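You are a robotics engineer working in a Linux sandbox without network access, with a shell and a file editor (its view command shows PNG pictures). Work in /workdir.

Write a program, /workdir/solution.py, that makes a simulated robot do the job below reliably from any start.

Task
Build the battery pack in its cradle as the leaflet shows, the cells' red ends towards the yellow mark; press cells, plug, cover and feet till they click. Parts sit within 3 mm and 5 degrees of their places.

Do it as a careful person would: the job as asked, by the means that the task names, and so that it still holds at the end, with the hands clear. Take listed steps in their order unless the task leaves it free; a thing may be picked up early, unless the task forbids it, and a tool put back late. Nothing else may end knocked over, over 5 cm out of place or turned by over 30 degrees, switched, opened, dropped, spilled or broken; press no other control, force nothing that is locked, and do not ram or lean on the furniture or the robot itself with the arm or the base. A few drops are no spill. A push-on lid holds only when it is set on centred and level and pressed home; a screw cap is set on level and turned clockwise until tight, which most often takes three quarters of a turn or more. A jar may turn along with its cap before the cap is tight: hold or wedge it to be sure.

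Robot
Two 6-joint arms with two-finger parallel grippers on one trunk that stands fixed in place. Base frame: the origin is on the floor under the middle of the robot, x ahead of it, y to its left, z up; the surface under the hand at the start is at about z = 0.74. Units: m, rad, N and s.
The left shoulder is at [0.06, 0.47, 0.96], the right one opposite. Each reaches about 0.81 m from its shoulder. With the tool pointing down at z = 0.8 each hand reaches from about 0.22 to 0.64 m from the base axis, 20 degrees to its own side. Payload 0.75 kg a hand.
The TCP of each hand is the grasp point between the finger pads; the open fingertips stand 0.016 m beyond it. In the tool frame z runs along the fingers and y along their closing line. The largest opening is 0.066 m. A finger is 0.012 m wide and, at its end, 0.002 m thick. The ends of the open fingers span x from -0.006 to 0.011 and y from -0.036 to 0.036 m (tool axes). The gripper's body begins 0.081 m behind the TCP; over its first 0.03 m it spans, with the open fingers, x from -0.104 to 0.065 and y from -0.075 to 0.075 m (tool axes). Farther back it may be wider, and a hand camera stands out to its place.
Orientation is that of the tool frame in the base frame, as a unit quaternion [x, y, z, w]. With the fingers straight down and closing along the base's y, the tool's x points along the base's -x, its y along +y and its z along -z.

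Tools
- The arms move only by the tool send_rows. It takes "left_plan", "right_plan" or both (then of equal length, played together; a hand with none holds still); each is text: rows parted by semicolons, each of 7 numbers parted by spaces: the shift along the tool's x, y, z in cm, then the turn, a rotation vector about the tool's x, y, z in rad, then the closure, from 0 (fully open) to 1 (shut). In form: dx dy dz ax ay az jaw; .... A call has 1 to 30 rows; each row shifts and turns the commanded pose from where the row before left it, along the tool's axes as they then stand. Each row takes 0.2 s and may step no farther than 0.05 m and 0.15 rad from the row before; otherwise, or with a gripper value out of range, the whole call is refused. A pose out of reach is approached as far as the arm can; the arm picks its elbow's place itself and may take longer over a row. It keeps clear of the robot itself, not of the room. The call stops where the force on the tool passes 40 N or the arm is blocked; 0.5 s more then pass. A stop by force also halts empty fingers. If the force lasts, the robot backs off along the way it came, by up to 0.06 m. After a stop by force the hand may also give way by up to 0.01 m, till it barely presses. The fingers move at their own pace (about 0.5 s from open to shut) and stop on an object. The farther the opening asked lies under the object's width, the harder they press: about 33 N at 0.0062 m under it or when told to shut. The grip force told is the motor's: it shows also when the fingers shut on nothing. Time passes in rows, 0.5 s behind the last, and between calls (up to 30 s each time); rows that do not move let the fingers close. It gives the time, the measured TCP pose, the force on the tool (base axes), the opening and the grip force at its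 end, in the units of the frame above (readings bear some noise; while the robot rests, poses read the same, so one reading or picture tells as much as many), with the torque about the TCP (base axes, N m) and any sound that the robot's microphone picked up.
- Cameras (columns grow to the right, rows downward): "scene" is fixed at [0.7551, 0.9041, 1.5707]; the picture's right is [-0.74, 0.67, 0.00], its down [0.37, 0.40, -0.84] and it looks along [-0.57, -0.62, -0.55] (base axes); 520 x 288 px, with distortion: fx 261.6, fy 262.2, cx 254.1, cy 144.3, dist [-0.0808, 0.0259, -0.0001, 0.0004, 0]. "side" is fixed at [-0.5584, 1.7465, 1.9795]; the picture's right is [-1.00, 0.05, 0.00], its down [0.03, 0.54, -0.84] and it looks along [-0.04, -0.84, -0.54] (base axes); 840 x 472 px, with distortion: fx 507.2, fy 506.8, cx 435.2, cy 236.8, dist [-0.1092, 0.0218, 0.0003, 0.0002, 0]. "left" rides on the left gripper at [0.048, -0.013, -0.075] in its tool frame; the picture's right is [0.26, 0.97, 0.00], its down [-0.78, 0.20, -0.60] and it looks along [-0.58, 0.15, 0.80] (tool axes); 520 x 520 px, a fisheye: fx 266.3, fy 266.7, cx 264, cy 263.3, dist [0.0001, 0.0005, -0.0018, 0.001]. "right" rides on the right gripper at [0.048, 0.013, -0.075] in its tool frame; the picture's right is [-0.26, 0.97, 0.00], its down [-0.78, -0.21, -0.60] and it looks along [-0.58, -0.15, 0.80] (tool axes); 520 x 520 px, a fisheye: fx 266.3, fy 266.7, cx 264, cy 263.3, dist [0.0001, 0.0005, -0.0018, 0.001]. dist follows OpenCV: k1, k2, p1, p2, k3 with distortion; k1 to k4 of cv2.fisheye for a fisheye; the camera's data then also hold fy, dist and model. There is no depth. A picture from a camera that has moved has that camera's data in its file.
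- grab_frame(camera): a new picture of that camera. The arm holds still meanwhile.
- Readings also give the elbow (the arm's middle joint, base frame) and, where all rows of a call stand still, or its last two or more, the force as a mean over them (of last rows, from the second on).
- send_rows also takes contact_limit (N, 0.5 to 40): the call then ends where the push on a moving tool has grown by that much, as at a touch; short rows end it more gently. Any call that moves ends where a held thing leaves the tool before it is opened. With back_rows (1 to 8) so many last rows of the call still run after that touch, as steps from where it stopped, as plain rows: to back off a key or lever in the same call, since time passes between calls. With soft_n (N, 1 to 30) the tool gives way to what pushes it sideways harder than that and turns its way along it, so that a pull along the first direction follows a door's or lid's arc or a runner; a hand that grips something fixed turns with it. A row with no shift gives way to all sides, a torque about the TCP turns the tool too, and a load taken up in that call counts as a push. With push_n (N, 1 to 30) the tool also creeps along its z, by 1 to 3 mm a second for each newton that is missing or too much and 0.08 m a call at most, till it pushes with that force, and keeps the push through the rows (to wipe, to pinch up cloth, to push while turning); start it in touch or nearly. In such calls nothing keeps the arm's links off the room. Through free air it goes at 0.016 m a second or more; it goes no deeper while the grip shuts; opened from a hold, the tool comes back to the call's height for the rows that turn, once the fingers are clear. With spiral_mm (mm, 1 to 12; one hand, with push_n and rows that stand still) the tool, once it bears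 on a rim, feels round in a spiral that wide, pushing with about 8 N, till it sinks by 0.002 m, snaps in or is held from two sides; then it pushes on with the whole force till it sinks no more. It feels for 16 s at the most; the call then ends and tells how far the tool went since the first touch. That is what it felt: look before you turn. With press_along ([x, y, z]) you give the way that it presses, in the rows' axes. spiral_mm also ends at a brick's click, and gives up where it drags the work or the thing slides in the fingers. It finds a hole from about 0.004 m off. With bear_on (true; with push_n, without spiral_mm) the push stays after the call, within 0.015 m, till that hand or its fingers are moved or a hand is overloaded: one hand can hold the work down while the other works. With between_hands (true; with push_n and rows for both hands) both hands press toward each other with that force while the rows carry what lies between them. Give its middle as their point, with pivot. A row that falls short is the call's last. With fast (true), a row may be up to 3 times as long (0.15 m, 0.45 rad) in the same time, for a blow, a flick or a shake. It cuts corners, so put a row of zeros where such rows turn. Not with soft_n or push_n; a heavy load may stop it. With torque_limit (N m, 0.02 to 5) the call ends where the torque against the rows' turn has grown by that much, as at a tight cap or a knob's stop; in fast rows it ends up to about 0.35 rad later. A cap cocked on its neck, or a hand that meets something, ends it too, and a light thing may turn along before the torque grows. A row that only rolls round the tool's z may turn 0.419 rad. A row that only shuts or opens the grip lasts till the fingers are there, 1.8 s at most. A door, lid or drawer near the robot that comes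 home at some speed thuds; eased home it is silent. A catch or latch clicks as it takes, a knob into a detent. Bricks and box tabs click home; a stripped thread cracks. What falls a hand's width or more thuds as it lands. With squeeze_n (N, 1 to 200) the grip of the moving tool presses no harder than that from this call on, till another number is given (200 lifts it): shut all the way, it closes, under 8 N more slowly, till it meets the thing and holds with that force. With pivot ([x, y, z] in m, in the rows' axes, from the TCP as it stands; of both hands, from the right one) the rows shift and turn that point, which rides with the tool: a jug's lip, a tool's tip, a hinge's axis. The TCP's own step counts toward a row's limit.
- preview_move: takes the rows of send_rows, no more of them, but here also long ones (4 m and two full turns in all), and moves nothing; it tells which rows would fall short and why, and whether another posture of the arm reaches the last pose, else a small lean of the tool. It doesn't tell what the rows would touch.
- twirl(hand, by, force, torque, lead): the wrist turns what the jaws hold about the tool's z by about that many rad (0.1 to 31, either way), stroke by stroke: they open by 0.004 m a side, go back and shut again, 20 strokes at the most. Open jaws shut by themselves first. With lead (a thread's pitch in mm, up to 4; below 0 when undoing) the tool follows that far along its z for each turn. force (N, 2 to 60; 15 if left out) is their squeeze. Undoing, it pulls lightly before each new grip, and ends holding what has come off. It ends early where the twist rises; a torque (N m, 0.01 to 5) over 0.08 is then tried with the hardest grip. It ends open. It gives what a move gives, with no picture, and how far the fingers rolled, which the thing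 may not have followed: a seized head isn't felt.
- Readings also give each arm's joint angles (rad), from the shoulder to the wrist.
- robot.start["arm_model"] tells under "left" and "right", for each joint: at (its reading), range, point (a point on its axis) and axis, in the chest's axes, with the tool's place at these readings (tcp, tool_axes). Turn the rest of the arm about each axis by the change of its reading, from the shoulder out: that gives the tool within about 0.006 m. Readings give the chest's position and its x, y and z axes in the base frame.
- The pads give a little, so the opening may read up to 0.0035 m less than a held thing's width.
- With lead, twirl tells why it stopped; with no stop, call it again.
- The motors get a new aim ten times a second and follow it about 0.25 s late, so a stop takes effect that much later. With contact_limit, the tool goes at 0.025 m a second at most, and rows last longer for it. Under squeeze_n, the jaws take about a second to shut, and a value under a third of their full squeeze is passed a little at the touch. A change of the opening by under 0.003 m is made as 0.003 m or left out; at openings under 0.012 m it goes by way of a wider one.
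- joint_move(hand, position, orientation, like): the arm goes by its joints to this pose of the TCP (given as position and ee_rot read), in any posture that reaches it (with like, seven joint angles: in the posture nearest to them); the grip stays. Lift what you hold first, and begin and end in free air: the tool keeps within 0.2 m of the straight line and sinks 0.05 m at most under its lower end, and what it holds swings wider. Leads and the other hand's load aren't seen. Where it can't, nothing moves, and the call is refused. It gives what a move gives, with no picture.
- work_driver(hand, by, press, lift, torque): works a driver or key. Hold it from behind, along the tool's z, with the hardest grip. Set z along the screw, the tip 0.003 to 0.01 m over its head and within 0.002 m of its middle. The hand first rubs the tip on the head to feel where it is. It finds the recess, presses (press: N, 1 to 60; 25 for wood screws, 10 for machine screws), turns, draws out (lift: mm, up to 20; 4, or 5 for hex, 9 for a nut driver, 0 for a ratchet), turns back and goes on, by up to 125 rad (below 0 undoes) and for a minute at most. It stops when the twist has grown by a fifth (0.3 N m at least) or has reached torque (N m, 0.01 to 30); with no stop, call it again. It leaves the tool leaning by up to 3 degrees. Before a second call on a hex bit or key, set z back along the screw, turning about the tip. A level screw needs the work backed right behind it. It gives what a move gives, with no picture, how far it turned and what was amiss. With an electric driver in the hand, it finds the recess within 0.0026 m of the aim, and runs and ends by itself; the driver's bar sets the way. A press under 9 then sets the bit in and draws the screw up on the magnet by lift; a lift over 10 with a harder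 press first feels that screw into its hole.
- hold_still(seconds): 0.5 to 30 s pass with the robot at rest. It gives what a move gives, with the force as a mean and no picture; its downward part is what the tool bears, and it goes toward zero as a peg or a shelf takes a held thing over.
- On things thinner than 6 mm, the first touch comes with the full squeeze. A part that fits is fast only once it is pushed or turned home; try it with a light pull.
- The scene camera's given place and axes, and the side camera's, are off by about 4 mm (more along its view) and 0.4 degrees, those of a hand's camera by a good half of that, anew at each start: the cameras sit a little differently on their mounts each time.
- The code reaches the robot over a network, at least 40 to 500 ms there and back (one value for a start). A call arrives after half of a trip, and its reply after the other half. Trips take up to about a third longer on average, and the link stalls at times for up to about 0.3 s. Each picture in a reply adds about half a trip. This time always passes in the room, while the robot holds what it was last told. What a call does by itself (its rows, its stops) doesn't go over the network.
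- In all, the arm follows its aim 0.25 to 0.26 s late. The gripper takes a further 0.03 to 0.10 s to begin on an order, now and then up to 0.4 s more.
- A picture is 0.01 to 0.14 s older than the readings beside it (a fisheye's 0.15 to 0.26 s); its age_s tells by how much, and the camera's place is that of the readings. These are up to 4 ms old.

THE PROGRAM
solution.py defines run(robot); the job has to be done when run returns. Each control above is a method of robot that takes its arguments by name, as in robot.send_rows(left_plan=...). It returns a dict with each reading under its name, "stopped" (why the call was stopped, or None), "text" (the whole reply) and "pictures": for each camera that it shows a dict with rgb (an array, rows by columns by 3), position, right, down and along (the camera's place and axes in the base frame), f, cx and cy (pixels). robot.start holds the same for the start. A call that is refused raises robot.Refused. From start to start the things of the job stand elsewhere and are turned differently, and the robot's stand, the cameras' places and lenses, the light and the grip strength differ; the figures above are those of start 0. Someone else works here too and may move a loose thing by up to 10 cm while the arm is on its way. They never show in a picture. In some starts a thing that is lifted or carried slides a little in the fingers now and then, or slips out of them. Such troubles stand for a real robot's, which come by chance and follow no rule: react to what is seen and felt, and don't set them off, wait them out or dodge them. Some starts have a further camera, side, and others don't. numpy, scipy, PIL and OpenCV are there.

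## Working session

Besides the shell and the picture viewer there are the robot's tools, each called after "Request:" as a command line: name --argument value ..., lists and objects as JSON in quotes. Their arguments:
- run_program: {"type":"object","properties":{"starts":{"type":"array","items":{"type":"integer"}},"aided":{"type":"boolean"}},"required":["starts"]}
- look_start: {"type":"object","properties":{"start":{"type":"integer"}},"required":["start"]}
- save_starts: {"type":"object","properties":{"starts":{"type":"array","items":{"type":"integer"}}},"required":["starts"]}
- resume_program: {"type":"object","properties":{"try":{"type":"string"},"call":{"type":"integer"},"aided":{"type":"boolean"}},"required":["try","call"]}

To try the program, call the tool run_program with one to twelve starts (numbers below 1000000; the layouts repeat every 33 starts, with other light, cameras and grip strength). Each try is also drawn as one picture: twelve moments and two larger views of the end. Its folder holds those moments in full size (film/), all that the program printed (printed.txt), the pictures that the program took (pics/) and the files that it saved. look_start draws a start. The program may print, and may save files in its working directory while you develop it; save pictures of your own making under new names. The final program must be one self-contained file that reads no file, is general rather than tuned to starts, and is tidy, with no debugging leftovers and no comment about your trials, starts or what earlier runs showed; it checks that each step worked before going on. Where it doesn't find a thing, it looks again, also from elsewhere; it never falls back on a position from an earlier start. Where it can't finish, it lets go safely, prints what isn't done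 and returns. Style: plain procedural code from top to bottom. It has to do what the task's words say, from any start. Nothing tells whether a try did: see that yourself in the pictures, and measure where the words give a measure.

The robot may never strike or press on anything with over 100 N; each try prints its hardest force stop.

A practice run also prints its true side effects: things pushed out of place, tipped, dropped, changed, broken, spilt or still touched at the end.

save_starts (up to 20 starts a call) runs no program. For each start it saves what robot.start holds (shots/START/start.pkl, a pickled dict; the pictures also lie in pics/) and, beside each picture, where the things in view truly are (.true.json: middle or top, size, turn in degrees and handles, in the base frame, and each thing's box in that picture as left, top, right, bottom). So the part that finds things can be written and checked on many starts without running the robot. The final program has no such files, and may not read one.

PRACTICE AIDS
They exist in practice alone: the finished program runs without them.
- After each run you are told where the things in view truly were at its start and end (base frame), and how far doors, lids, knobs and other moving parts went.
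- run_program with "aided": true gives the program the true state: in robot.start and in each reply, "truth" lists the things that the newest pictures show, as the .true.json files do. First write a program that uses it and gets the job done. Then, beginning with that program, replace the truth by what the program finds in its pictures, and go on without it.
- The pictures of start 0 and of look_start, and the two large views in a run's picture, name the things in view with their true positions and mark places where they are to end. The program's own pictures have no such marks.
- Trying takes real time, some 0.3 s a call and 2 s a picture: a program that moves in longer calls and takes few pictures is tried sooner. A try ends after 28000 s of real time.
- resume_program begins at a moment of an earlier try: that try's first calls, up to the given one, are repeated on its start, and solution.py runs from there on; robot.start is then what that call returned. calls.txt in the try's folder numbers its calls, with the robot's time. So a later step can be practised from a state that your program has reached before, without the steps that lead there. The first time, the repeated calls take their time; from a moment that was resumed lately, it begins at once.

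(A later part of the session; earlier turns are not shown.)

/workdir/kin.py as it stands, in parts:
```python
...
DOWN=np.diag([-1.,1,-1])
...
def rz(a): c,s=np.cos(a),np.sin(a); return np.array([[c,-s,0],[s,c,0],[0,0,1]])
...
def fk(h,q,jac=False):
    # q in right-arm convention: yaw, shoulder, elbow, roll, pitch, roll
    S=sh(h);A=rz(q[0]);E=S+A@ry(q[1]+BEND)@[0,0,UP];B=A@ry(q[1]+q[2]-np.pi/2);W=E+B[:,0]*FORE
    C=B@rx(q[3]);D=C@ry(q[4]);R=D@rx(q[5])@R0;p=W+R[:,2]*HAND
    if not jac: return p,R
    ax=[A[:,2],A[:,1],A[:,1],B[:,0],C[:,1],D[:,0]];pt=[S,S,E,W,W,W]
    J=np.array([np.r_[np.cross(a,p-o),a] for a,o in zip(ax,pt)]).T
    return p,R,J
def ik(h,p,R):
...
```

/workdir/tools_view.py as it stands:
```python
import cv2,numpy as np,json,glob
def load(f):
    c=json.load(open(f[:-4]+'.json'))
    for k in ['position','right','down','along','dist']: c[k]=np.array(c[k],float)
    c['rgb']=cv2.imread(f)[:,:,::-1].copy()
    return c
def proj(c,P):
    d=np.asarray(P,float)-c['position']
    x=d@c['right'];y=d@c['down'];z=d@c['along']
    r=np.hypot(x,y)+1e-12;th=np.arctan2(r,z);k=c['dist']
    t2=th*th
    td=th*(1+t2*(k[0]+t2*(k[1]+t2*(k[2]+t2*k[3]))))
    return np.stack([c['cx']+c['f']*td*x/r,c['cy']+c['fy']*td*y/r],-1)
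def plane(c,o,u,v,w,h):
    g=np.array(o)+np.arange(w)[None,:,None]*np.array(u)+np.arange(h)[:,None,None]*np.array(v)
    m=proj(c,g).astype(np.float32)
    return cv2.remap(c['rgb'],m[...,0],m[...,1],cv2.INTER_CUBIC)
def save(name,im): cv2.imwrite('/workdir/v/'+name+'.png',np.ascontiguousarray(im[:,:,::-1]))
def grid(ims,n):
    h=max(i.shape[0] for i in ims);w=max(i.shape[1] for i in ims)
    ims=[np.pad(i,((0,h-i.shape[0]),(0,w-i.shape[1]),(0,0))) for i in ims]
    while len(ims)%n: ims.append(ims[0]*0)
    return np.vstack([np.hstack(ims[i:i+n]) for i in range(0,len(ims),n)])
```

View /workdir/v/a.png

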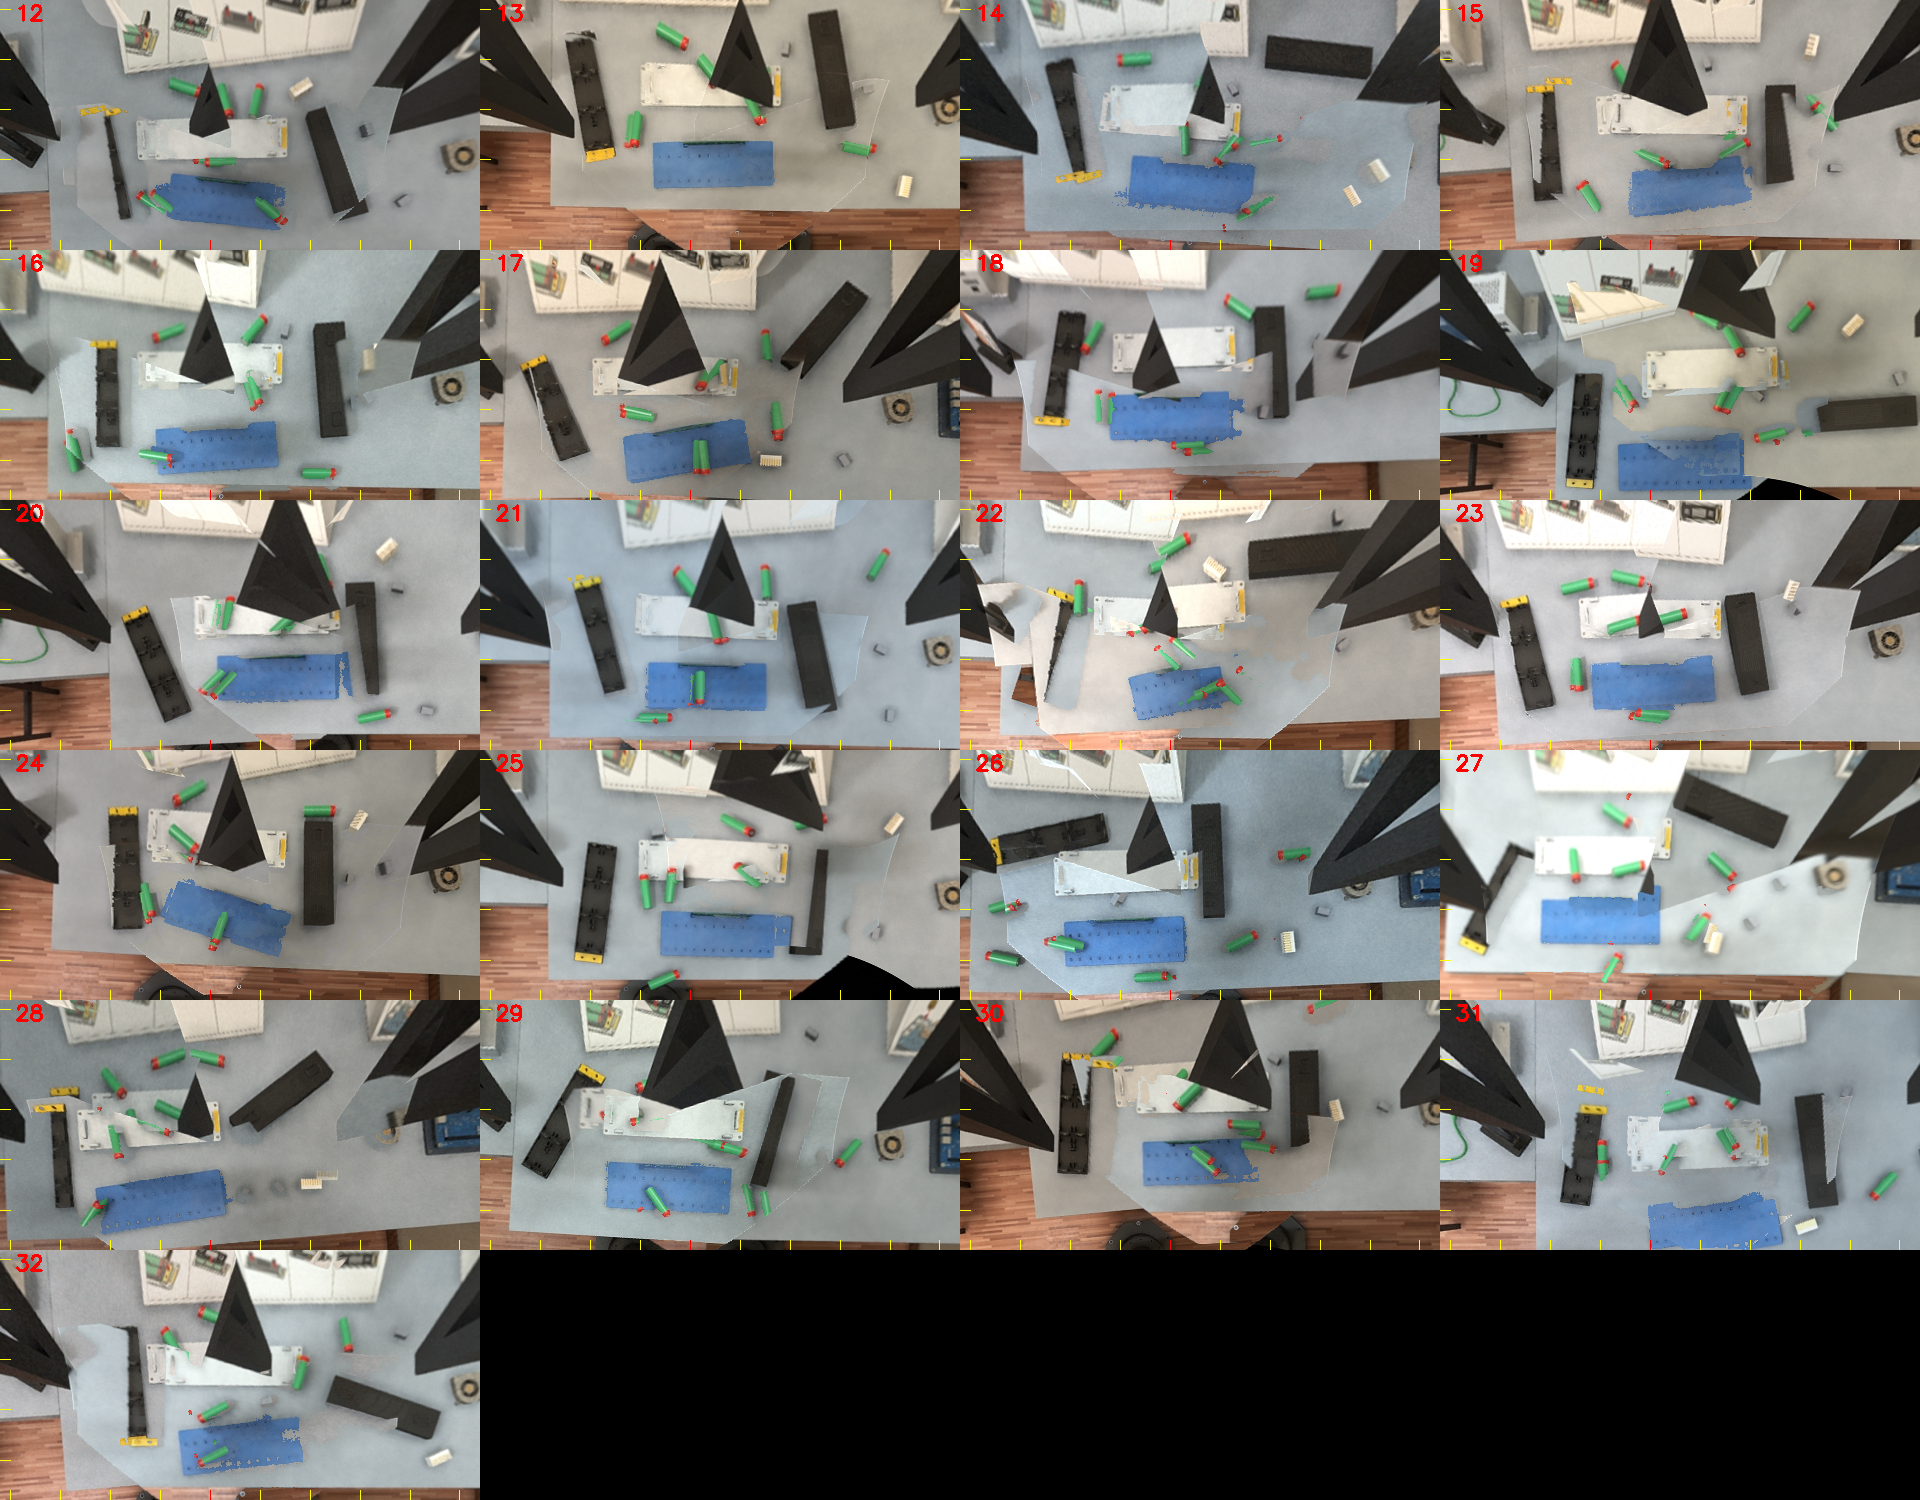

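```bash
cd /workdir
cat > solution.py <<'E'
import numpy as np, pickle, sys
sys.path.insert(0,'/workdir')
from kin import *
def run(robot):
    st={'r':robot.start}
    log=[]
    def pose(h):
        r=st['r']; return np.array(r[h+'_position']),Rot.from_quat(r[h+'_ee_rot']).as_matrix()
    cmd={h:pose(h) for h in ('left','right')}
    def go(h,p,R,jaw=0,tag='',extra=1,**kw):
        p=np.array(p,float)
        p0,R0=cmd[h]
        qa,qb=ik(h,p0,R0),ik(h,p,R)
        n=int(max(1,np.ceil(np.linalg.norm(p-p0)/0.03),np.ceil(np.abs(qb-qa).sum()/0.14)))
        rows=[]
        for i in range(n):
            p1,R1=fk(h,qa+(qb-qa)*(i+1)/n)
            rows.append(' '.join('%.5f'%v for v in [*(R0.T@(p1-p0)*100),*Rot.from_matrix(R0.T@R1).as_rotvec(),jaw]))
            p0,R0=p1,R1
        rows+=['0 0 0 0 0 0 %f'%jaw]*extra
        for i in range(0,len(rows),30): r=robot.send_rows(**{h+'_plan':'; '.join(rows[i:i+30])},**kw)
        cmd[h]=(p,R)
        st['r']={**st['r'],**r}
        return r
    hold=[t for t in robot.start['truth'] if t['name']=='cell holder'][0]
    C=np.array([0.49,hold['centre'][1],0.746])
    rng=np.random.default_rng(1)
    for h,o,s in [('right','left',1),('left','right',-1)]:
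        go(o,[0.25,0.45*s,1.0],DOWN)
        poses=[]
        while len(poses)<20:
            R=Rot.from_rotvec([*rng.uniform(-0.5,0.5,2),0]).as_matrix()@rz(rng.uniform(-2.5,2.5))@DOWN
            d=R@np.array([-0.35,0,0.93])
            p=C+[0,rng.uniform(-0.08,0.08),0]-d*rng.uniform(0.13,0.22)-R@[0.048,0,-0.075]
            q=ik(h,p,R)
            if q is None or q[2]<0.5 or abs(q[5])>2.8 or q[4]>2.1 or abs(q[3])>1.2 or p[2]<0.83 or (p+R@[-0.104,0,-0.081])[2]<0.83 or (p+R@[-0.104,0,-0.081])[0]>0.65: continue
            poses.append((q[5],p,R))
        poses.sort(key=lambda t:t[0])
        for _,p,R in poses:
            r=go(h,p,R)
            g=robot.grab_frame(camera=h)
            log.append((h,p,R,{k:v for k,v in r.items() if k not in('pictures','truth')},g['pictures'][h]))
    pickle.dump(log,open('log.pkl','wb'))
E
```

```text
(no output)
```

Request:
run_program --starts '[18,3,13]' --aided true

```text
start 18: the program ran to its end; ended at 167 s after 84 calls; force stops 0; side effects: none; picture: runs/009_start18/film.png
truly, at the start (base frame, m): battery shell middle [0.509, 0.236, 0.747], turned 174.0 degrees; protection board middle [0.442, 0.0, 0.753], turned -90.0 degrees; battery cell middle [0.523, 0.049, 0.755], turned -56.0 degrees; battery cell middle [0.422, 0.134, 0.749], turned 1.0 degrees; battery cell middle [0.57, 0.181, 0.749], turned 153.0 degrees; battery cell middle [0.616, -0.147, 0.749], turned 52.0 degrees; battery cell middle [0.342, -0.037, 0.749], turned 91.0 degrees; battery cell middle [0.643, -0.319, 0.749], turned -85.0 degrees; plug block middle [0.453, -0.361, 0.748], turned 12.0 degrees; battery cover middle [0.501, -0.208, 0.75], turned 0.0 degrees; rubber foot middle [0.421, -0.152, 0.746], turned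 168.0 degrees; rubber foot middle [0.544, -0.307, 0.746], turned -26.0 degrees; cell holder middle [0.403, 0.0, 0.745], turned -90.0 degrees; laptop drive middle [0.542, 0.375, 0.795], turned -125.0 degrees; drive holder middle [0.542, 0.375, 0.753], turned -125.0 degrees
truly, at the end (base frame, m): battery shell middle [0.509, 0.236, 0.747], turned 174.0 degrees; protection board middle [0.442, 0.0, 0.753], turned -90.0 degrees; battery cell middle [0.523, 0.049, 0.755], turned -56.0 degrees; battery cell middle [0.422, 0.134, 0.749], turned 1.0 degrees; battery cell middle [0.57, 0.181, 0.749], turned 153.0 degrees; battery cell middle [0.616, -0.147, 0.749], turned 52.0 degrees; battery cell middle [0.342, -0.037, 0.749], turned 91.0 degrees; battery cell middle [0.643, -0.319, 0.749], turned -85.0 degrees; plug block middle [0.453, -0.361, 0.748], turned 12.0 degrees; battery cover middle [0.501, -0.208, 0.75], turned 0.0 degrees; rubber foot middle [0.421, -0.152, 0.746], turned 168.0 degrees; rubber foot middle [0.544, -0.307, 0.746], turned -26.0 degrees; cell holder middle [0.403, 0.0, 0.745], turned -90.0 degrees; leaflet middle [0.778, 0.119, 0.873], turned -95.0 degrees; laptop drive middle [0.542, 0.375, 0.795], turned -125.0 degrees; drive holder middle [0.542, 0.375, 0.753], turned -125.0 degrees

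start 3: the program ran to its end; ended at 148 s after 86 calls; force stops 0; side effects: none; picture: runs/009_start3/film.png
truly, at the start (base frame, m): battery shell middle [0.492, 0.145, 0.747], turned 15.0 degrees; protection board middle [0.409, -0.113, 0.753], turned -93.0 degrees; battery cell middle [0.435, -0.135, 0.749], turned -116.0 degrees; battery cell middle [0.552, 0.064, 0.749], turned -180.0 degrees; battery cell middle [0.614, -0.102, 0.749], turned -101.0 degrees; battery cell middle [0.376, 0.048, 0.749], turned 0.0 degrees; battery cell middle [0.494, -0.071, 0.754], turned 21.0 degrees; battery cell middle [0.35, -0.013, 0.753], turned -22.0 degrees; plug block middle [0.541, -0.405, 0.748], turned 50.0 degrees; battery cover middle [0.455, -0.297, 0.75], turned 0.0 degrees; rubber foot middle [0.674, -0.38, 0.746], turned -89.0 degrees; rubber foot middle [0.363, -0.434, 0.746], turned -162.0 degrees; cell holder middle [0.37, -0.111, 0.745], turned -93.0 degrees; laptop drive middle [0.542, 0.275, 0.795], turned -125.0 degrees; drive holder middle [0.542, 0.275, 0.753], turned -125.0 degrees
truly, at the end (base frame, m): battery shell middle [0.492, 0.145, 0.747], turned 15.0 degrees; protection board middle [0.409, -0.113, 0.753], turned -93.0 degrees; battery cell middle [0.435, -0.135, 0.749], turned -116.0 degrees; battery cell middle [0.552, 0.064, 0.749], turned -180.0 degrees; battery cell middle [0.614, -0.102, 0.749], turned -101.0 degrees; battery cell middle [0.376, 0.048, 0.749], turned 0.0 degrees; battery cell middle [0.494, -0.071, 0.754], turned 21.0 degrees; battery cell middle [0.35, -0.013, 0.753], turned -22.0 degrees; plug block middle [0.541, -0.405, 0.748], turned 50.0 degrees; battery cover middle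 [0.455, -0.297, 0.75], turned 0.0 degrees; rubber foot middle [0.674, -0.38, 0.746], turned -89.0 degrees; rubber foot middle [0.363, -0.434, 0.746], turned -162.0 degrees; cell holder middle [0.37, -0.111, 0.745], turned -93.0 degrees; laptop drive middle [0.542, 0.275, 0.795], turned -125.0 degrees; drive holder middle [0.542, 0.275, 0.753], turned -125.0 degrees; leaflet middle [0.793, -0.127, 0.873], turned -96.0 degrees

start 13: the program ran to its end; ended at 183 s after 86 calls; force stops 0; side effects: none; picture: runs/009_start13/film.png
truly, at the start (base frame, m): battery shell middle [0.511, 0.192, 0.747], turned -169.0 degrees; protection board middle [0.427, -0.054, 0.753], turned -88.0 degrees; battery cell middle [0.63, 0.035, 0.749], turned -118.0 degrees; battery cell middle [0.449, 0.101, 0.749], turned 173.0 degrees; battery cell middle [0.497, -0.135, 0.754], turned -157.0 degrees; battery cell middle [0.562, -0.136, 0.755], turned 87.0 degrees; battery cell middle [0.422, -0.342, 0.749], turned -100.0 degrees; battery cell middle [0.561, -0.04, 0.755], turned -139.0 degrees; plug block middle [0.342, -0.431, 0.748], turned -101.0 degrees; battery cover middle [0.57, -0.287, 0.75], turned 9.0 degrees; rubber foot middle [0.614, -0.198, 0.746], turned 173.0 degrees; rubber foot middle [0.546, -0.362, 0.746], turned 102.0 degrees; cell holder middle [0.388, -0.055, 0.745], turned -88.0 degrees; laptop drive middle [0.542, 0.325, 0.795], turned -125.0 degrees; drive holder middle [0.542, 0.325, 0.753], turned -125.0 degrees; dusty fan middle [0.497, -0.52, 0.746], turned -78.0 degrees
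truly, at the end (base frame, m): battery shell middle [0.511, 0.192, 0.747], turned -169.0 degrees; protection board middle [0.427, -0.054, 0.753], turned -88.0 degrees; battery cell middle [0.63, 0.035, 0.749], turned -118.0 degrees; battery cell middle [0.449, 0.101, 0.749], turned 173.0 degrees; battery cell middle [0.497, -0.135, 0.754], turned -157.0 degrees; battery cell middle [0.562, -0.136, 0.755], turned 87.0 degrees; battery cell middle [0.422, -0.342, 0.749], turned -100.0 degrees; battery cell middle [0.561, -0.04, 0.755], turned -139.0 degrees; plug block middle [0.342, -0.431, 0.748], turned -101.0 degrees; battery cover middle [0.57, -0.287, 0.75], turned 9.0 degrees; rubber foot middle [0.614, -0.198, 0.746], turned 173.0 degrees; rubber foot middle [0.546, -0.362, 0.746], turned 102.0 degrees; cell holder middle [0.388, -0.055, 0.745], turned -88.0 degrees; leaflet middle [0.794, 0.048, 0.873], turned -88.0 degrees; laptop drive middle [0.542, 0.325, 0.795], turned -125.0 degrees; drive holder middle [0.542, 0.325, 0.753], turned -125.0 degrees
```

```bash
cd /workdir; ls -la --time-style=full-iso runs/009_start*/log.pkl; python3 - <<'E'
import sys; sys.path.insert(0,'/workdir')
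from tools_view import *
import pickle
log=pickle.load(open('/workdir/runs/009_start3/log.pkl','rb'))
ims=[]
for k in [2,8,14,23,28,35]:
    C=log[k][4]
    ims.append(plane(C,[0.60,0.08,0.746],[0,-0.0004,0],[-0.0004,0,0],950,400))
save('a',grid(ims,2))
E
```

```text
-rw-r--r-- 1 agent agent 32547691 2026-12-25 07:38:28.772996968 +0000 runs/009_start13/log.pkl
-rw-r--r-- 1 agent agent 32547605 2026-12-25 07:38:18.464997431 +0000 runs/009_start18/log.pkl
-rw-r--r-- 1 agent agent 32547430 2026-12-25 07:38:06.456997971 +0000 runs/009_start3/log.pkl
```

View /workdir/v/a.png

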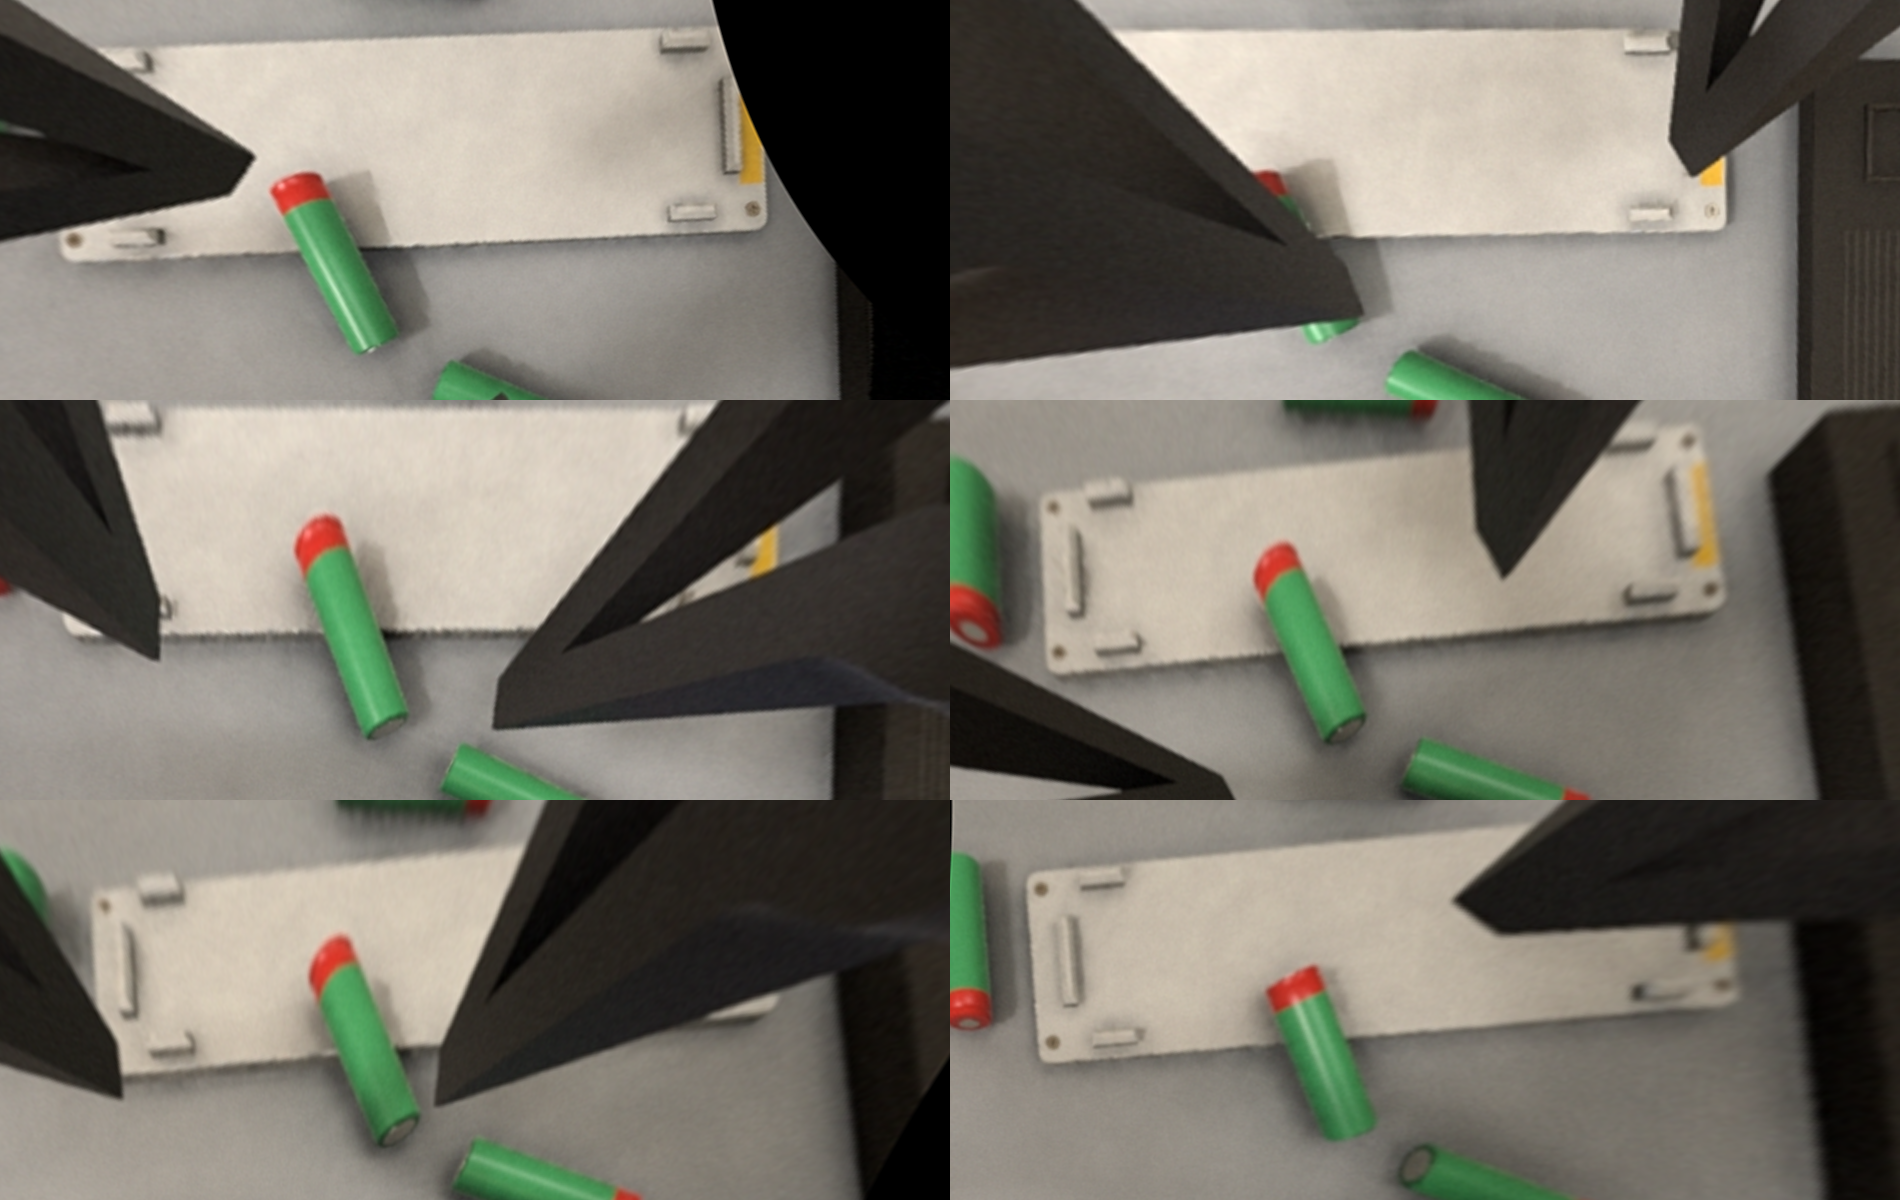

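```bash
cd /workdir; cat > vis0.py <<'E'
import numpy as np, cv2
from scipy.spatial.transform import Rotation as Rot
def T(R=np.eye(3),p=(0,0,0)):
    M=np.eye(4);M[:3,:3]=R;M[:3,3]=p;return M
def inv(M): return T(M[:3,:3].T,-M[:3,:3].T@M[:3,3])
def app(M,P): return np.asarray(P)@M[:3,:3].T+M[:3,3]
def rot(v): return cv2.Rodrigues(np.asarray(v,float))[0]
def camT(c):
    R=np.stack([c['right'],c['down'],c['along']],1);u,_,v=np.linalg.svd(R)
    return T(u@v,c['position'])
def pix(c,d):
    r=np.hypot(d[...,0],d[...,1])+1e-12;th=np.arctan2(r,d[...,2]);k=c['dist'];t=th*th
    s=th*(1+t*(k[0]+t*(k[1]+t*(k[2]+t*k[3]))))/r
    return np.stack([c['cx']+c['f']*s*d[...,0],c['cy']+c['fy']*s*d[...,1]],-1)
def ray(c,u):
    u=np.asarray(u,float);x=(u[...,0]-c['cx'])/c['f'];y=(u[...,1]-c['cy'])/c['fy'];r=np.hypot(x,y)+1e-12;k=c['dist'];th=r
    for _ in range(5): t=th*th;th=r/(1+t*(k[0]+t*(k[1]+t*(k[2]+t*k[3]))))
    return np.stack([np.sin(th)*x/r,np.sin(th)*y/r,np.cos(th)],-1)
def samp(im,u):
    s=u.shape[:-1];u=u.reshape(-1,2).astype(np.float32);n=len(u);m=-n%1024
    u=np.vstack([u,np.zeros((m,2),np.float32)]).reshape(-1,1024,2)
    o=cv2.remap(im,u,None,cv2.INTER_LINEAR)
    return o.reshape(n+m,-1)[:n].reshape(s+im.shape[2:])
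E
python3 - <<'E'
import sys; sys.path.insert(0,'/workdir')
from tools_view import *
import pickle
# finger silhouettes: max over many pictures
ims=[]
for s in (3,13):
  log=pickle.load(open(f'/workdir/runs/009_start{s}/log.pkl','rb'))
  for h in ['right','left']:
    A=np.stack([l[4]['rgb'] for l in log if l[0]==h])
    c=[l[4] for l in log if l[0]==h][0]
    print(h,c['f'],c['fy'],c['cx'],c['cy'],c['dist'])
    m=np.percentile(A,70,axis=0)
    ims.append((255*(m/255)**0.55).astype(np.uint8))
save('a',cv2.resize(grid(ims[:2],2),None,fx=1.8,fy=1.8,interpolation=cv2.INTER_CUBIC))
E
```

```text
right 266.3 266.7 264.0 263.3 [ 0.0001  0.0005 -0.0018  0.001 ]
left 266.3 266.7 264.0 263.3 [ 0.0001  0.0005 -0.0018  0.001 ]
right 266.3 266.7 264.0 263.3 [ 0.0001  0.0005 -0.0018  0.001 ]
left 266.3 266.7 264.0 263.3 [ 0.0001  0.0005 -0.0018  0.001 ]
```

View /workdir/v/a.png

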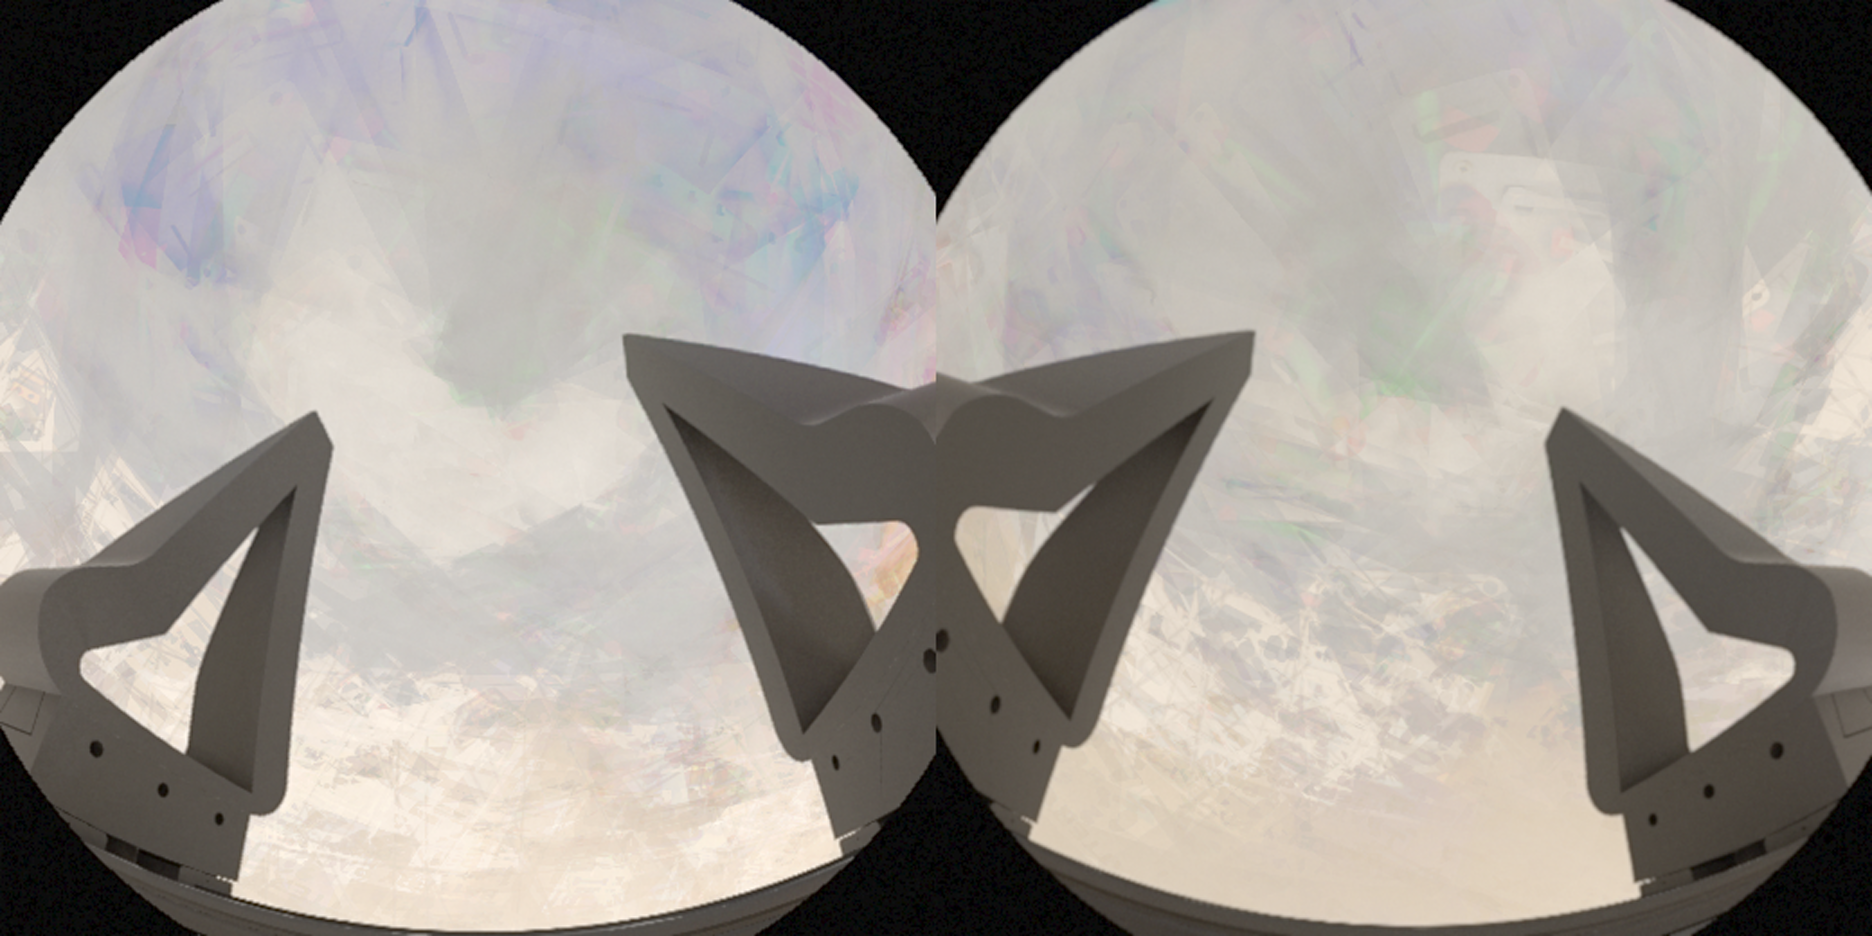

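```bash
cd /workdir; python3 - <<'E'
import sys; sys.path.insert(0,'/workdir')
from vis0 import *
import pickle
np.set_printoptions(linewidth=200,suppress=True,precision=4)
M={'left':[],'right':[]};L=set()
for s in range(35):
    d=pickle.load(open(f'shots/{s}/start.pkl','rb'))
    for h in M:
        c=d['pictures'][h];L.add((c['f'],c['fy'],c['cx'],c['cy'],tuple(c['dist']),c['rgb'].shape))
        M[h].append(inv(T(Rot.from_quat(d[h+'_ee_rot']).as_matrix(),d[h+'_position']))@camT(c))
    if s<3: print(d['pictures'].keys(), d['left_gripper_width'], d['arm_model']['right']['point'][0],d['chest position'],d['pictures']['scene']['position'])
print(L)
for h in M: print(h,np.mean(M[h],0),np.std(M[h],0).max())
X=np.mean(M['right'],0)
c=d['pictures']['right']
for name,a,b in [('A',(625,335),(315,411)),('B',(628,377),(332,447)),('C',(800,760),(265,815)),('hole1',(876,722),(163,790)),('hole2',(836,762),(219,819)),('hole0',(930,660),(96,748)),('apex',(664,402),(297,485)),('in',(803,733),(252,793)),('D',(905,388),(105,565))]:
    f=lambda p:X[:3,:3]@ray(c,(np.array(p)+0.5)/1.8-0.5)
    o1,d1=X[:3,3],f(a);o2,d2=X[:3,3]*[1,-1,1],f(b)*[1,-1,1]
    t=np.linalg.lstsq(np.c_[d1,-d2],o2-o1,rcond=None)[0]
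    print(name,(o1+d1*t[0])*1000,(o2+d2*t[1])*1000)
E
```

```text
dict_keys(['scene', 'right', 'left', 'side']) 0.066 [0.06, -0.47, -0.048] [-0.0001, 0.0001, 0.9601] [0.7551 0.9041 1.5707]
dict_keys(['scene', 'right', 'left', 'side']) 0.066 [0.06, -0.47, -0.0481] [0.0001, -0.0001, 0.9602] [0.7469 1.1886 1.4791]
dict_keys(['scene', 'right', 'left', 'side']) 0.0659 [0.06, -0.47, -0.0481] [-0.0, 0.0, 0.96] [0.1473 1.6596 1.3563]
{(266.3, 266.7, 264.0, 263.3, (np.float64(0.0001), np.float64(0.0005), np.float64(-0.0018), np.float64(0.001)), (520, 520, 3))}
left [[ 0.256  -0.7759 -0.5766  0.0476]
 [ 0.9667  0.2053  0.153  -0.0125]
 [-0.0003 -0.5965  0.8026 -0.0747]
 [ 0.      0.      0.      1.    ]] 0.0012144464376251565
right [[-0.2563 -0.7757 -0.5766  0.0474]
 [ 0.9666 -0.2057 -0.1529  0.0126]
 [-0.     -0.5966  0.8026 -0.0745]
 [ 0.      0.      0.      1.    ]] 0.0011529819621096914
A [10.1652 33.0335 12.7062] [10.0343 33.0327 12.6504]
B [ 1.7242 32.2239 11.0088] [ 1.4147 32.219  10.8445]
C [-18.5569  39.2308 -60.773 ] [-18.5278  39.2299 -60.6316]
hole1 [  2.9454  39.5178 -64.6926] [  2.9771  39.5169 -64.5458]
hole2 [ -8.4727  39.3884 -64.803 ] [ -8.4412  39.3869 -64.6169]
hole0 [ 14.4327  39.693  -64.6334] [ 14.4999  39.6907 -64.4021]
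apex [ 4.1069 34.5779 -4.9252] [ 3.9014 34.5756 -5.0525]
in [-13.9564  38.9818 -58.3236] [-13.9353  38.9815 -58.2429]
D [ 14.0782  65.9979 -29.2775] [ 12.9534  65.9254 -30.0218]
```

```bash
cd /workdir; cat > cal1.py <<'E'
import sys; sys.path.insert(0,'/workdir')
from vis0 import *
from kin import *
from tools_view import save,grid
import pickle
np.set_printoptions(linewidth=200,suppress=True,precision=2)
def segs(lst,step=0.003):
    P=[];N=[];K=[];I=[]
    for i,(a,b,n,k) in enumerate(lst):
        a,b=np.array(a,float),np.array(b,float);m=max(2,int(np.linalg.norm(b-a)/step))
        for t in (np.arange(m)+0.5)/m: P.append(a+(b-a)*t);N.append(n);K.append(k);I.append(i)
    return np.array(P),np.array(N,float),np.array(K),np.array(I)
def cradle(g):
    xa,xb,w,y0,y1,yw=g
    l=[]
    for s in (1,-1):
        l.append(((xa+.005,s*w,0),(xb-.005,s*w,0),(0,s,0),0))
        l.append(((y0+.001,s*yw,0),(y1-.001,s*yw,0),(0,s,0),1))
    l.append(((xa,-w+.005,0),(xa,w-.005,0),(-1,0,0),0))
    l.append(((xb,-w+.005,0),(xb,w-.005,0),(1,0,0),0))
    l.append(((y1,-yw+.001,0),(y1,yw-.001,0),(1,0,0),1))
    return l
G=np.array([-0.138,0.138,0.04,0.128,0.136,0.022])
def chans(c):
    f=c['rgb'].astype(np.float32)
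    lum=f.mean(2);yel=(f[...,0]+f[...,1])/2-f[...,2]
    return cv2.GaussianBlur(np.dstack([lum,yel]),(0,0),0.7)
def normals(c,M,P,N):
    d=app(M,P);u=pix(c,d);t=np.cross(N,[0,0,1.]);ut=pix(c,app(M,P+t*1e-4))-u;ut/=np.linalg.norm(ut,axis=1)[:,None]
    n=np.c_[ut[:,1],-ut[:,0]];n*=np.sign(((pix(c,app(M,P+N*1e-4))-u)*n).sum(1))[:,None]
    return d,u,n
def measure(c,ch,mask,M,P,N,K,k):
    d,u,n=normals(c,M,P,N);o=np.arange(-k-1,k+1.01,0.5);t=np.c_[-n[:,1],n[:,0]]
    U=u[:,None,None]+o[None,:,None,None]*n[:,None,None]+np.array([-1.5,0,1.5])[None,None,:,None]*t[:,None,None]
    v=samp(ch,U).mean(2);v=v[np.arange(len(K)),:,K];ok=samp(mask,U).min((1,2))>0.99
    g=v[:,:-2]-v[:,2:];i=np.clip(g.argmax(1),1,g.shape[1]-2);a=np.arange(len(K));g0,g1,g2=g[a,i-1],g[a,i],g[a,i+1]
    off=o[i+1]+0.5*np.clip((g0-g2)/(2*(g0-2*g1+g2)-1e-6),-1,1)
    ok&=(g1>3)&(g1>=g0)&(g1>=g2)
    return u+off[:,None]*n,n,ok
def jac(c,d,n):
    u=pix(c,d);return np.stack([((pix(c,d+e*1e-5)-u)*n).sum(1)/1e-5 for e in np.eye(3)],1)
def fit(c,ch,mask,M,G,ks=(8,5,3,2,2)):
    P,N,K,I=segs(cradle(G));M0=M
    for k in ks:
        q,n,ok=measure(c,ch,mask,M,P,N,K,k)
        for it in range(4):
            d=app(M,P);r=((pix(c,d)-q)*n).sum(1);g=jac(c,d,n)@M[:3,:3];J=np.c_[g,np.cross(P,g)]
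            w=ok/(1+(r/(0.2*k))**2)
            H=J.T@(J*w[:,None])+np.diag([1e3]*3+[30]*3)*k
            x=-np.linalg.solve(H,J.T@(w*r));M=M@T(rot(x[3:]),x[:3])
    return M,H,(q[ok],n[ok],P[ok],N[ok],I[ok],r[ok])
def coarse(c,ch,mask,C,X,G):
    P,N,K,I=segs(cradle(G),0.004);best=(-1,None)
    gx=cv2.GaussianBlur(ch,(0,0),2);gr=np.dstack([cv2.Sobel(gx,-1,1,0)/8,cv2.Sobel(gx,-1,0,1)/8])*cv2.erode(mask,np.ones((7,7)))[...,None]
    o=np.arange(-0.05,0.051,0.002);D=np.stack(np.meshgrid(o,o,[0]),-1).reshape(-1,3)
    for a in np.radians(np.arange(-10,10.1,2)):
      for dz in (-0.008,0,0.008):
        M=inv(C)@X@T(rz(a),[0,0,dz]);d,u,n=normals(c,M,P,N)
        v=samp(gr,pix(c,d[None]+(D@M[:3,:3].T)[:,None]));i=np.arange(len(K))
        s=(np.clip(-(v[:,i,K]*n[:,0]+v[:,i,K+2]*n[:,1]),0,np.where(K,10,5))*np.where(K,2,1)).sum(1)
        if s.max()>best[0]: best=(s.max(),M@T(p=D[s.argmax()]))
    return best[1]
if __name__=='__main__':
    out=[]
    for s,X in [(3,T(rz(-1.55),[0.54,-0.11,0.746])),(13,T(rz(-1.57),[0.55,-0.06,0.746])),(18,T(rz(-1.57),[0.54,0,0.746]))]:
        log=pickle.load(open(f'/workdir/runs/009_start{s}/log.pkl','rb'));ims=[]
        for h in ['right','left']:
            L=[l for l in log if l[0]==h]
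            m=np.percentile(np.stack([l[4]['rgb'] for l in L]).mean(3),80,axis=0)
            mask=cv2.erode((m>90).astype(np.float32),np.ones((5,5)))
            for l in L:
                c=l[4];ch=chans(c);C=camT(c)
                M=coarse(c,ch,mask,C,X,G);M,H,obs=fit(c,ch,mask,M,G)
                W=C@M;sd=np.sqrt(np.diag(np.linalg.inv(H)))*0.5
                out.append(dict(s=s,h=h,c={k:v for k,v in c.items() if k!='rgb'},M=M,H=H,obs=obs,r=l[3],pc=l[1],Rc=l[2]))
                print(s,h,W[:3,3]*1000,np.degrees(Rot.from_matrix(W[:3,:3]@rz(np.pi/2)).as_rotvec()),len(obs[0]),'%.2f'%np.median(np.abs(obs[5])),sd[:3]*1000,np.degrees(sd[3:]))
                im=c['rgb'].copy()
                for u in pix(c,app(M,obs[2])): cv2.circle(im,tuple(np.int32(u+0.5)),1,(255,0,0),-1)
                ims.append(cv2.resize(im,None,fx=0.5,fy=0.5,interpolation=cv2.INTER_AREA))
        save(f'c{s}',grid(ims,8))
    pickle.dump(out,open('cal1.pkl','wb'))
E
time python3 cal1.py > cal1.txt; head -40 cal1.txt
```

```text
3 right [548.25 -93.27 746.67] [ 1.37 -2.84  0.8 ] 139 0.07 [0.66 0.17 0.28] [0.98 0.11 0.04]
3 right [542.3  -89.09 749.83] [ 1.15 -1.31  2.62] 174 0.11 [0.16 0.05 0.22] [0.56 0.2  0.04]
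3 right [540.55 -85.78 751.85] [ 1.3  -0.65  3.01] 166 0.09 [1.99 0.96 2.58] [1.76 0.15 0.06]
3 right [544.87 -92.04 751.36] [ 1.18 -2.75  1.8 ] 180 0.11 [0.16 0.06 0.22] [0.31 0.11 0.04]
3 right [543.53 -90.92 751.4 ] [ 1.44 -2.79  2.23] 216 0.11 [0.17 0.09 0.2 ] [0.18 0.12 0.06]
3 right [540.35 -92.21 755.07] [ 0.81 -3.    2.05] 210 0.14 [0.11 0.31 0.42] [0.23 0.13 0.1 ]
3 right [540.12 -90.23 756.12] [ 0.99 -2.99  2.37] 211 0.10 [0.2  0.24 0.27] [0.15 0.13 0.11]
3 right [542.79 -91.98 751.33] [ 1.38 -2.65  2.12] 218 0.12 [0.09 0.13 0.38] [0.3  0.15 0.06]
3 right [545.17 -91.54 751.69] [ 1.8  -0.3   1.11] 121 0.10 [0.65 0.33 2.18] [2.21 0.27 0.1 ]
3 right [541.   -86.11 748.47] [ 1.62 -1.53  3.02] 217 0.10 [0.33 0.17 0.16] [0.11 0.17 0.15]
3 right [537.25 -89.43 757.67] [ 1.95 -0.6   2.44] 122 0.12 [1.09 1.43 2.11] [1.04 0.32 0.26]
3 right [534.98 -85.72 751.04] [ 1.65 -1.69  3.41] 169 0.10 [0.59 0.62 0.53] [0.22 0.2  0.26]
3 right [539.05 -87.06 750.35] [ 1.73 -1.97  3.34] 191 0.12 [0.46 0.17 0.15] [0.1  0.17 0.18]
3 right [537.   -84.49 747.09] [ 1.44 -0.88  3.64] 205 0.11 [0.43 0.18 0.13] [0.09 0.18 0.22]
3 right [ 538.46 -126.    758.71] [ 1.79 -0.8   2.29] 103 0.07 [2.26 6.17 6.16] [2.19 0.3  0.34]
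3 right [537.26 -88.05 755.04] [ 1.49 -2.7   2.72] 195 0.12 [0.41 0.14 0.11] [0.1  0.17 0.16]
3 right [539.05 -89.36 757.2 ] [ 1.35 -3.08  2.21] 205 0.12 [0.29 0.17 0.18] [0.11 0.15 0.13]
3 right [546.09 -91.89 752.38] [ 1.02 -3.02  1.38] 174 0.11 [0.43 0.14 0.77] [0.7  0.19 0.06]
3 right [541.3  -83.98 747.26] [ 1.3  -1.25  3.32] 211 0.08 [0.08 0.25 0.31] [0.19 0.12 0.09]
3 right [537.25 -85.87 751.86] [ 1.42 -2.01  3.2 ] 161 0.12 [1.68 0.6  0.95] [0.48 0.22 0.12]
3 left [551.15 -96.39 747.86] [-1.42  2.77  4.48] 149 0.11 [0.45 0.31 0.93] [0.67 0.2  0.07]
3 left [540.62 -91.24 738.17] [-1.86  2.26  3.67] 173 0.13 [0.65 0.45 0.36] [0.17 0.24 0.34]
3 left [543.46 -96.92 745.87] [-1.16  3.06  3.64] 212 0.12 [0.24 0.09 0.15] [0.13 0.14 0.08]
3 left [550.15 -96.06 737.19] [-1.1   1.3   4.73] 192 0.17 [0.43 0.25 0.22] [0.13 0.21 0.2 ]
3 left [553.96 -84.21 736.87] [-1.98  0.36  4.19] 128 0.10 [0.5  0.67 0.42] [0.17 0.32 0.43]
3 left [549.81 -97.71 734.51] [-1.12  0.25  4.94] 173 0.13 [0.68 0.36 0.31] [0.15 0.31 0.31]
3 left [ 552.57 -115.78  737.  ] [-0.37 -6.34  4.08] 182 0.15 [0.19 0.07 0.37] [0.44 0.16 0.05]
3 left [544.57 -93.01 740.74] [-1.5   1.42  4.26] 157 0.13 [2.63 2.19 1.91] [0.61 0.28 0.3 ]
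3 left [537.24 -96.3  749.41] [-0.93  3.75  5.06] 96 0.09 [2.27 5.23 3.95] [1.3  0.34 0.45]
3 left [ 559.78 -111.67  735.28] [ 0.17 -0.94  5.93] 119 0.10 [0.89 5.28 5.98] [2.4  0.3  0.32]
3 left [553.85 -93.54 736.84] [-0.96 -2.01  4.36] 184 0.13 [0.1  0.38 0.51] [0.25 0.18 0.12]
3 left [ 554.4  -108.96  733.11] [-1.09 -1.45  4.64] 207 0.15 [0.13 0.4  0.44] [0.21 0.17 0.15]
3 left [547.64 -97.63 734.07] [-1.55 -0.23  4.41] 220 0.12 [0.25 0.28 0.29] [0.14 0.17 0.15]
3 left [ 553.9  -114.    736.11] [-0.72 -4.58  4.8 ] 184 0.12 [0.26 0.17 0.47] [0.41 0.14 0.06]
3 left [ 548.8  -108.04  742.95] [-1.79  1.77  4.65] 157 0.11 [0.16 0.22 0.35] [0.25 0.12 0.08]
3 left [546.37 -90.15 744.51] [-1.64  1.87  4.54] 179 0.08 [0.08 0.17 0.39] [0.34 0.19 0.08]
3 left [ 549.61 -107.29  749.32] [-1.36  3.35  4.31] 161 0.08 [0.26 0.06 0.29] [0.44 0.09 0.04]
3 left [536.15 -36.2  757.23] [-2.06 10.97  4.44] 119 0.06 [5.57 2.87 3.99] [2.39 0.13 0.1 ]
3 left [545.36 -80.42 742.37] [-1.58  2.68  4.78] 150 0.09 [1.65 0.31 0.75] [0.55 0.12 0.06]
3 left [ 552.73 -110.41  728.67] [ -0.97 -14.04   4.62] 170 0.09 [0.11 0.16 0.93] [1.99 0.16 0.04]
real	4m36.831s
user	4m18.061s
sys	0m43.557s
```

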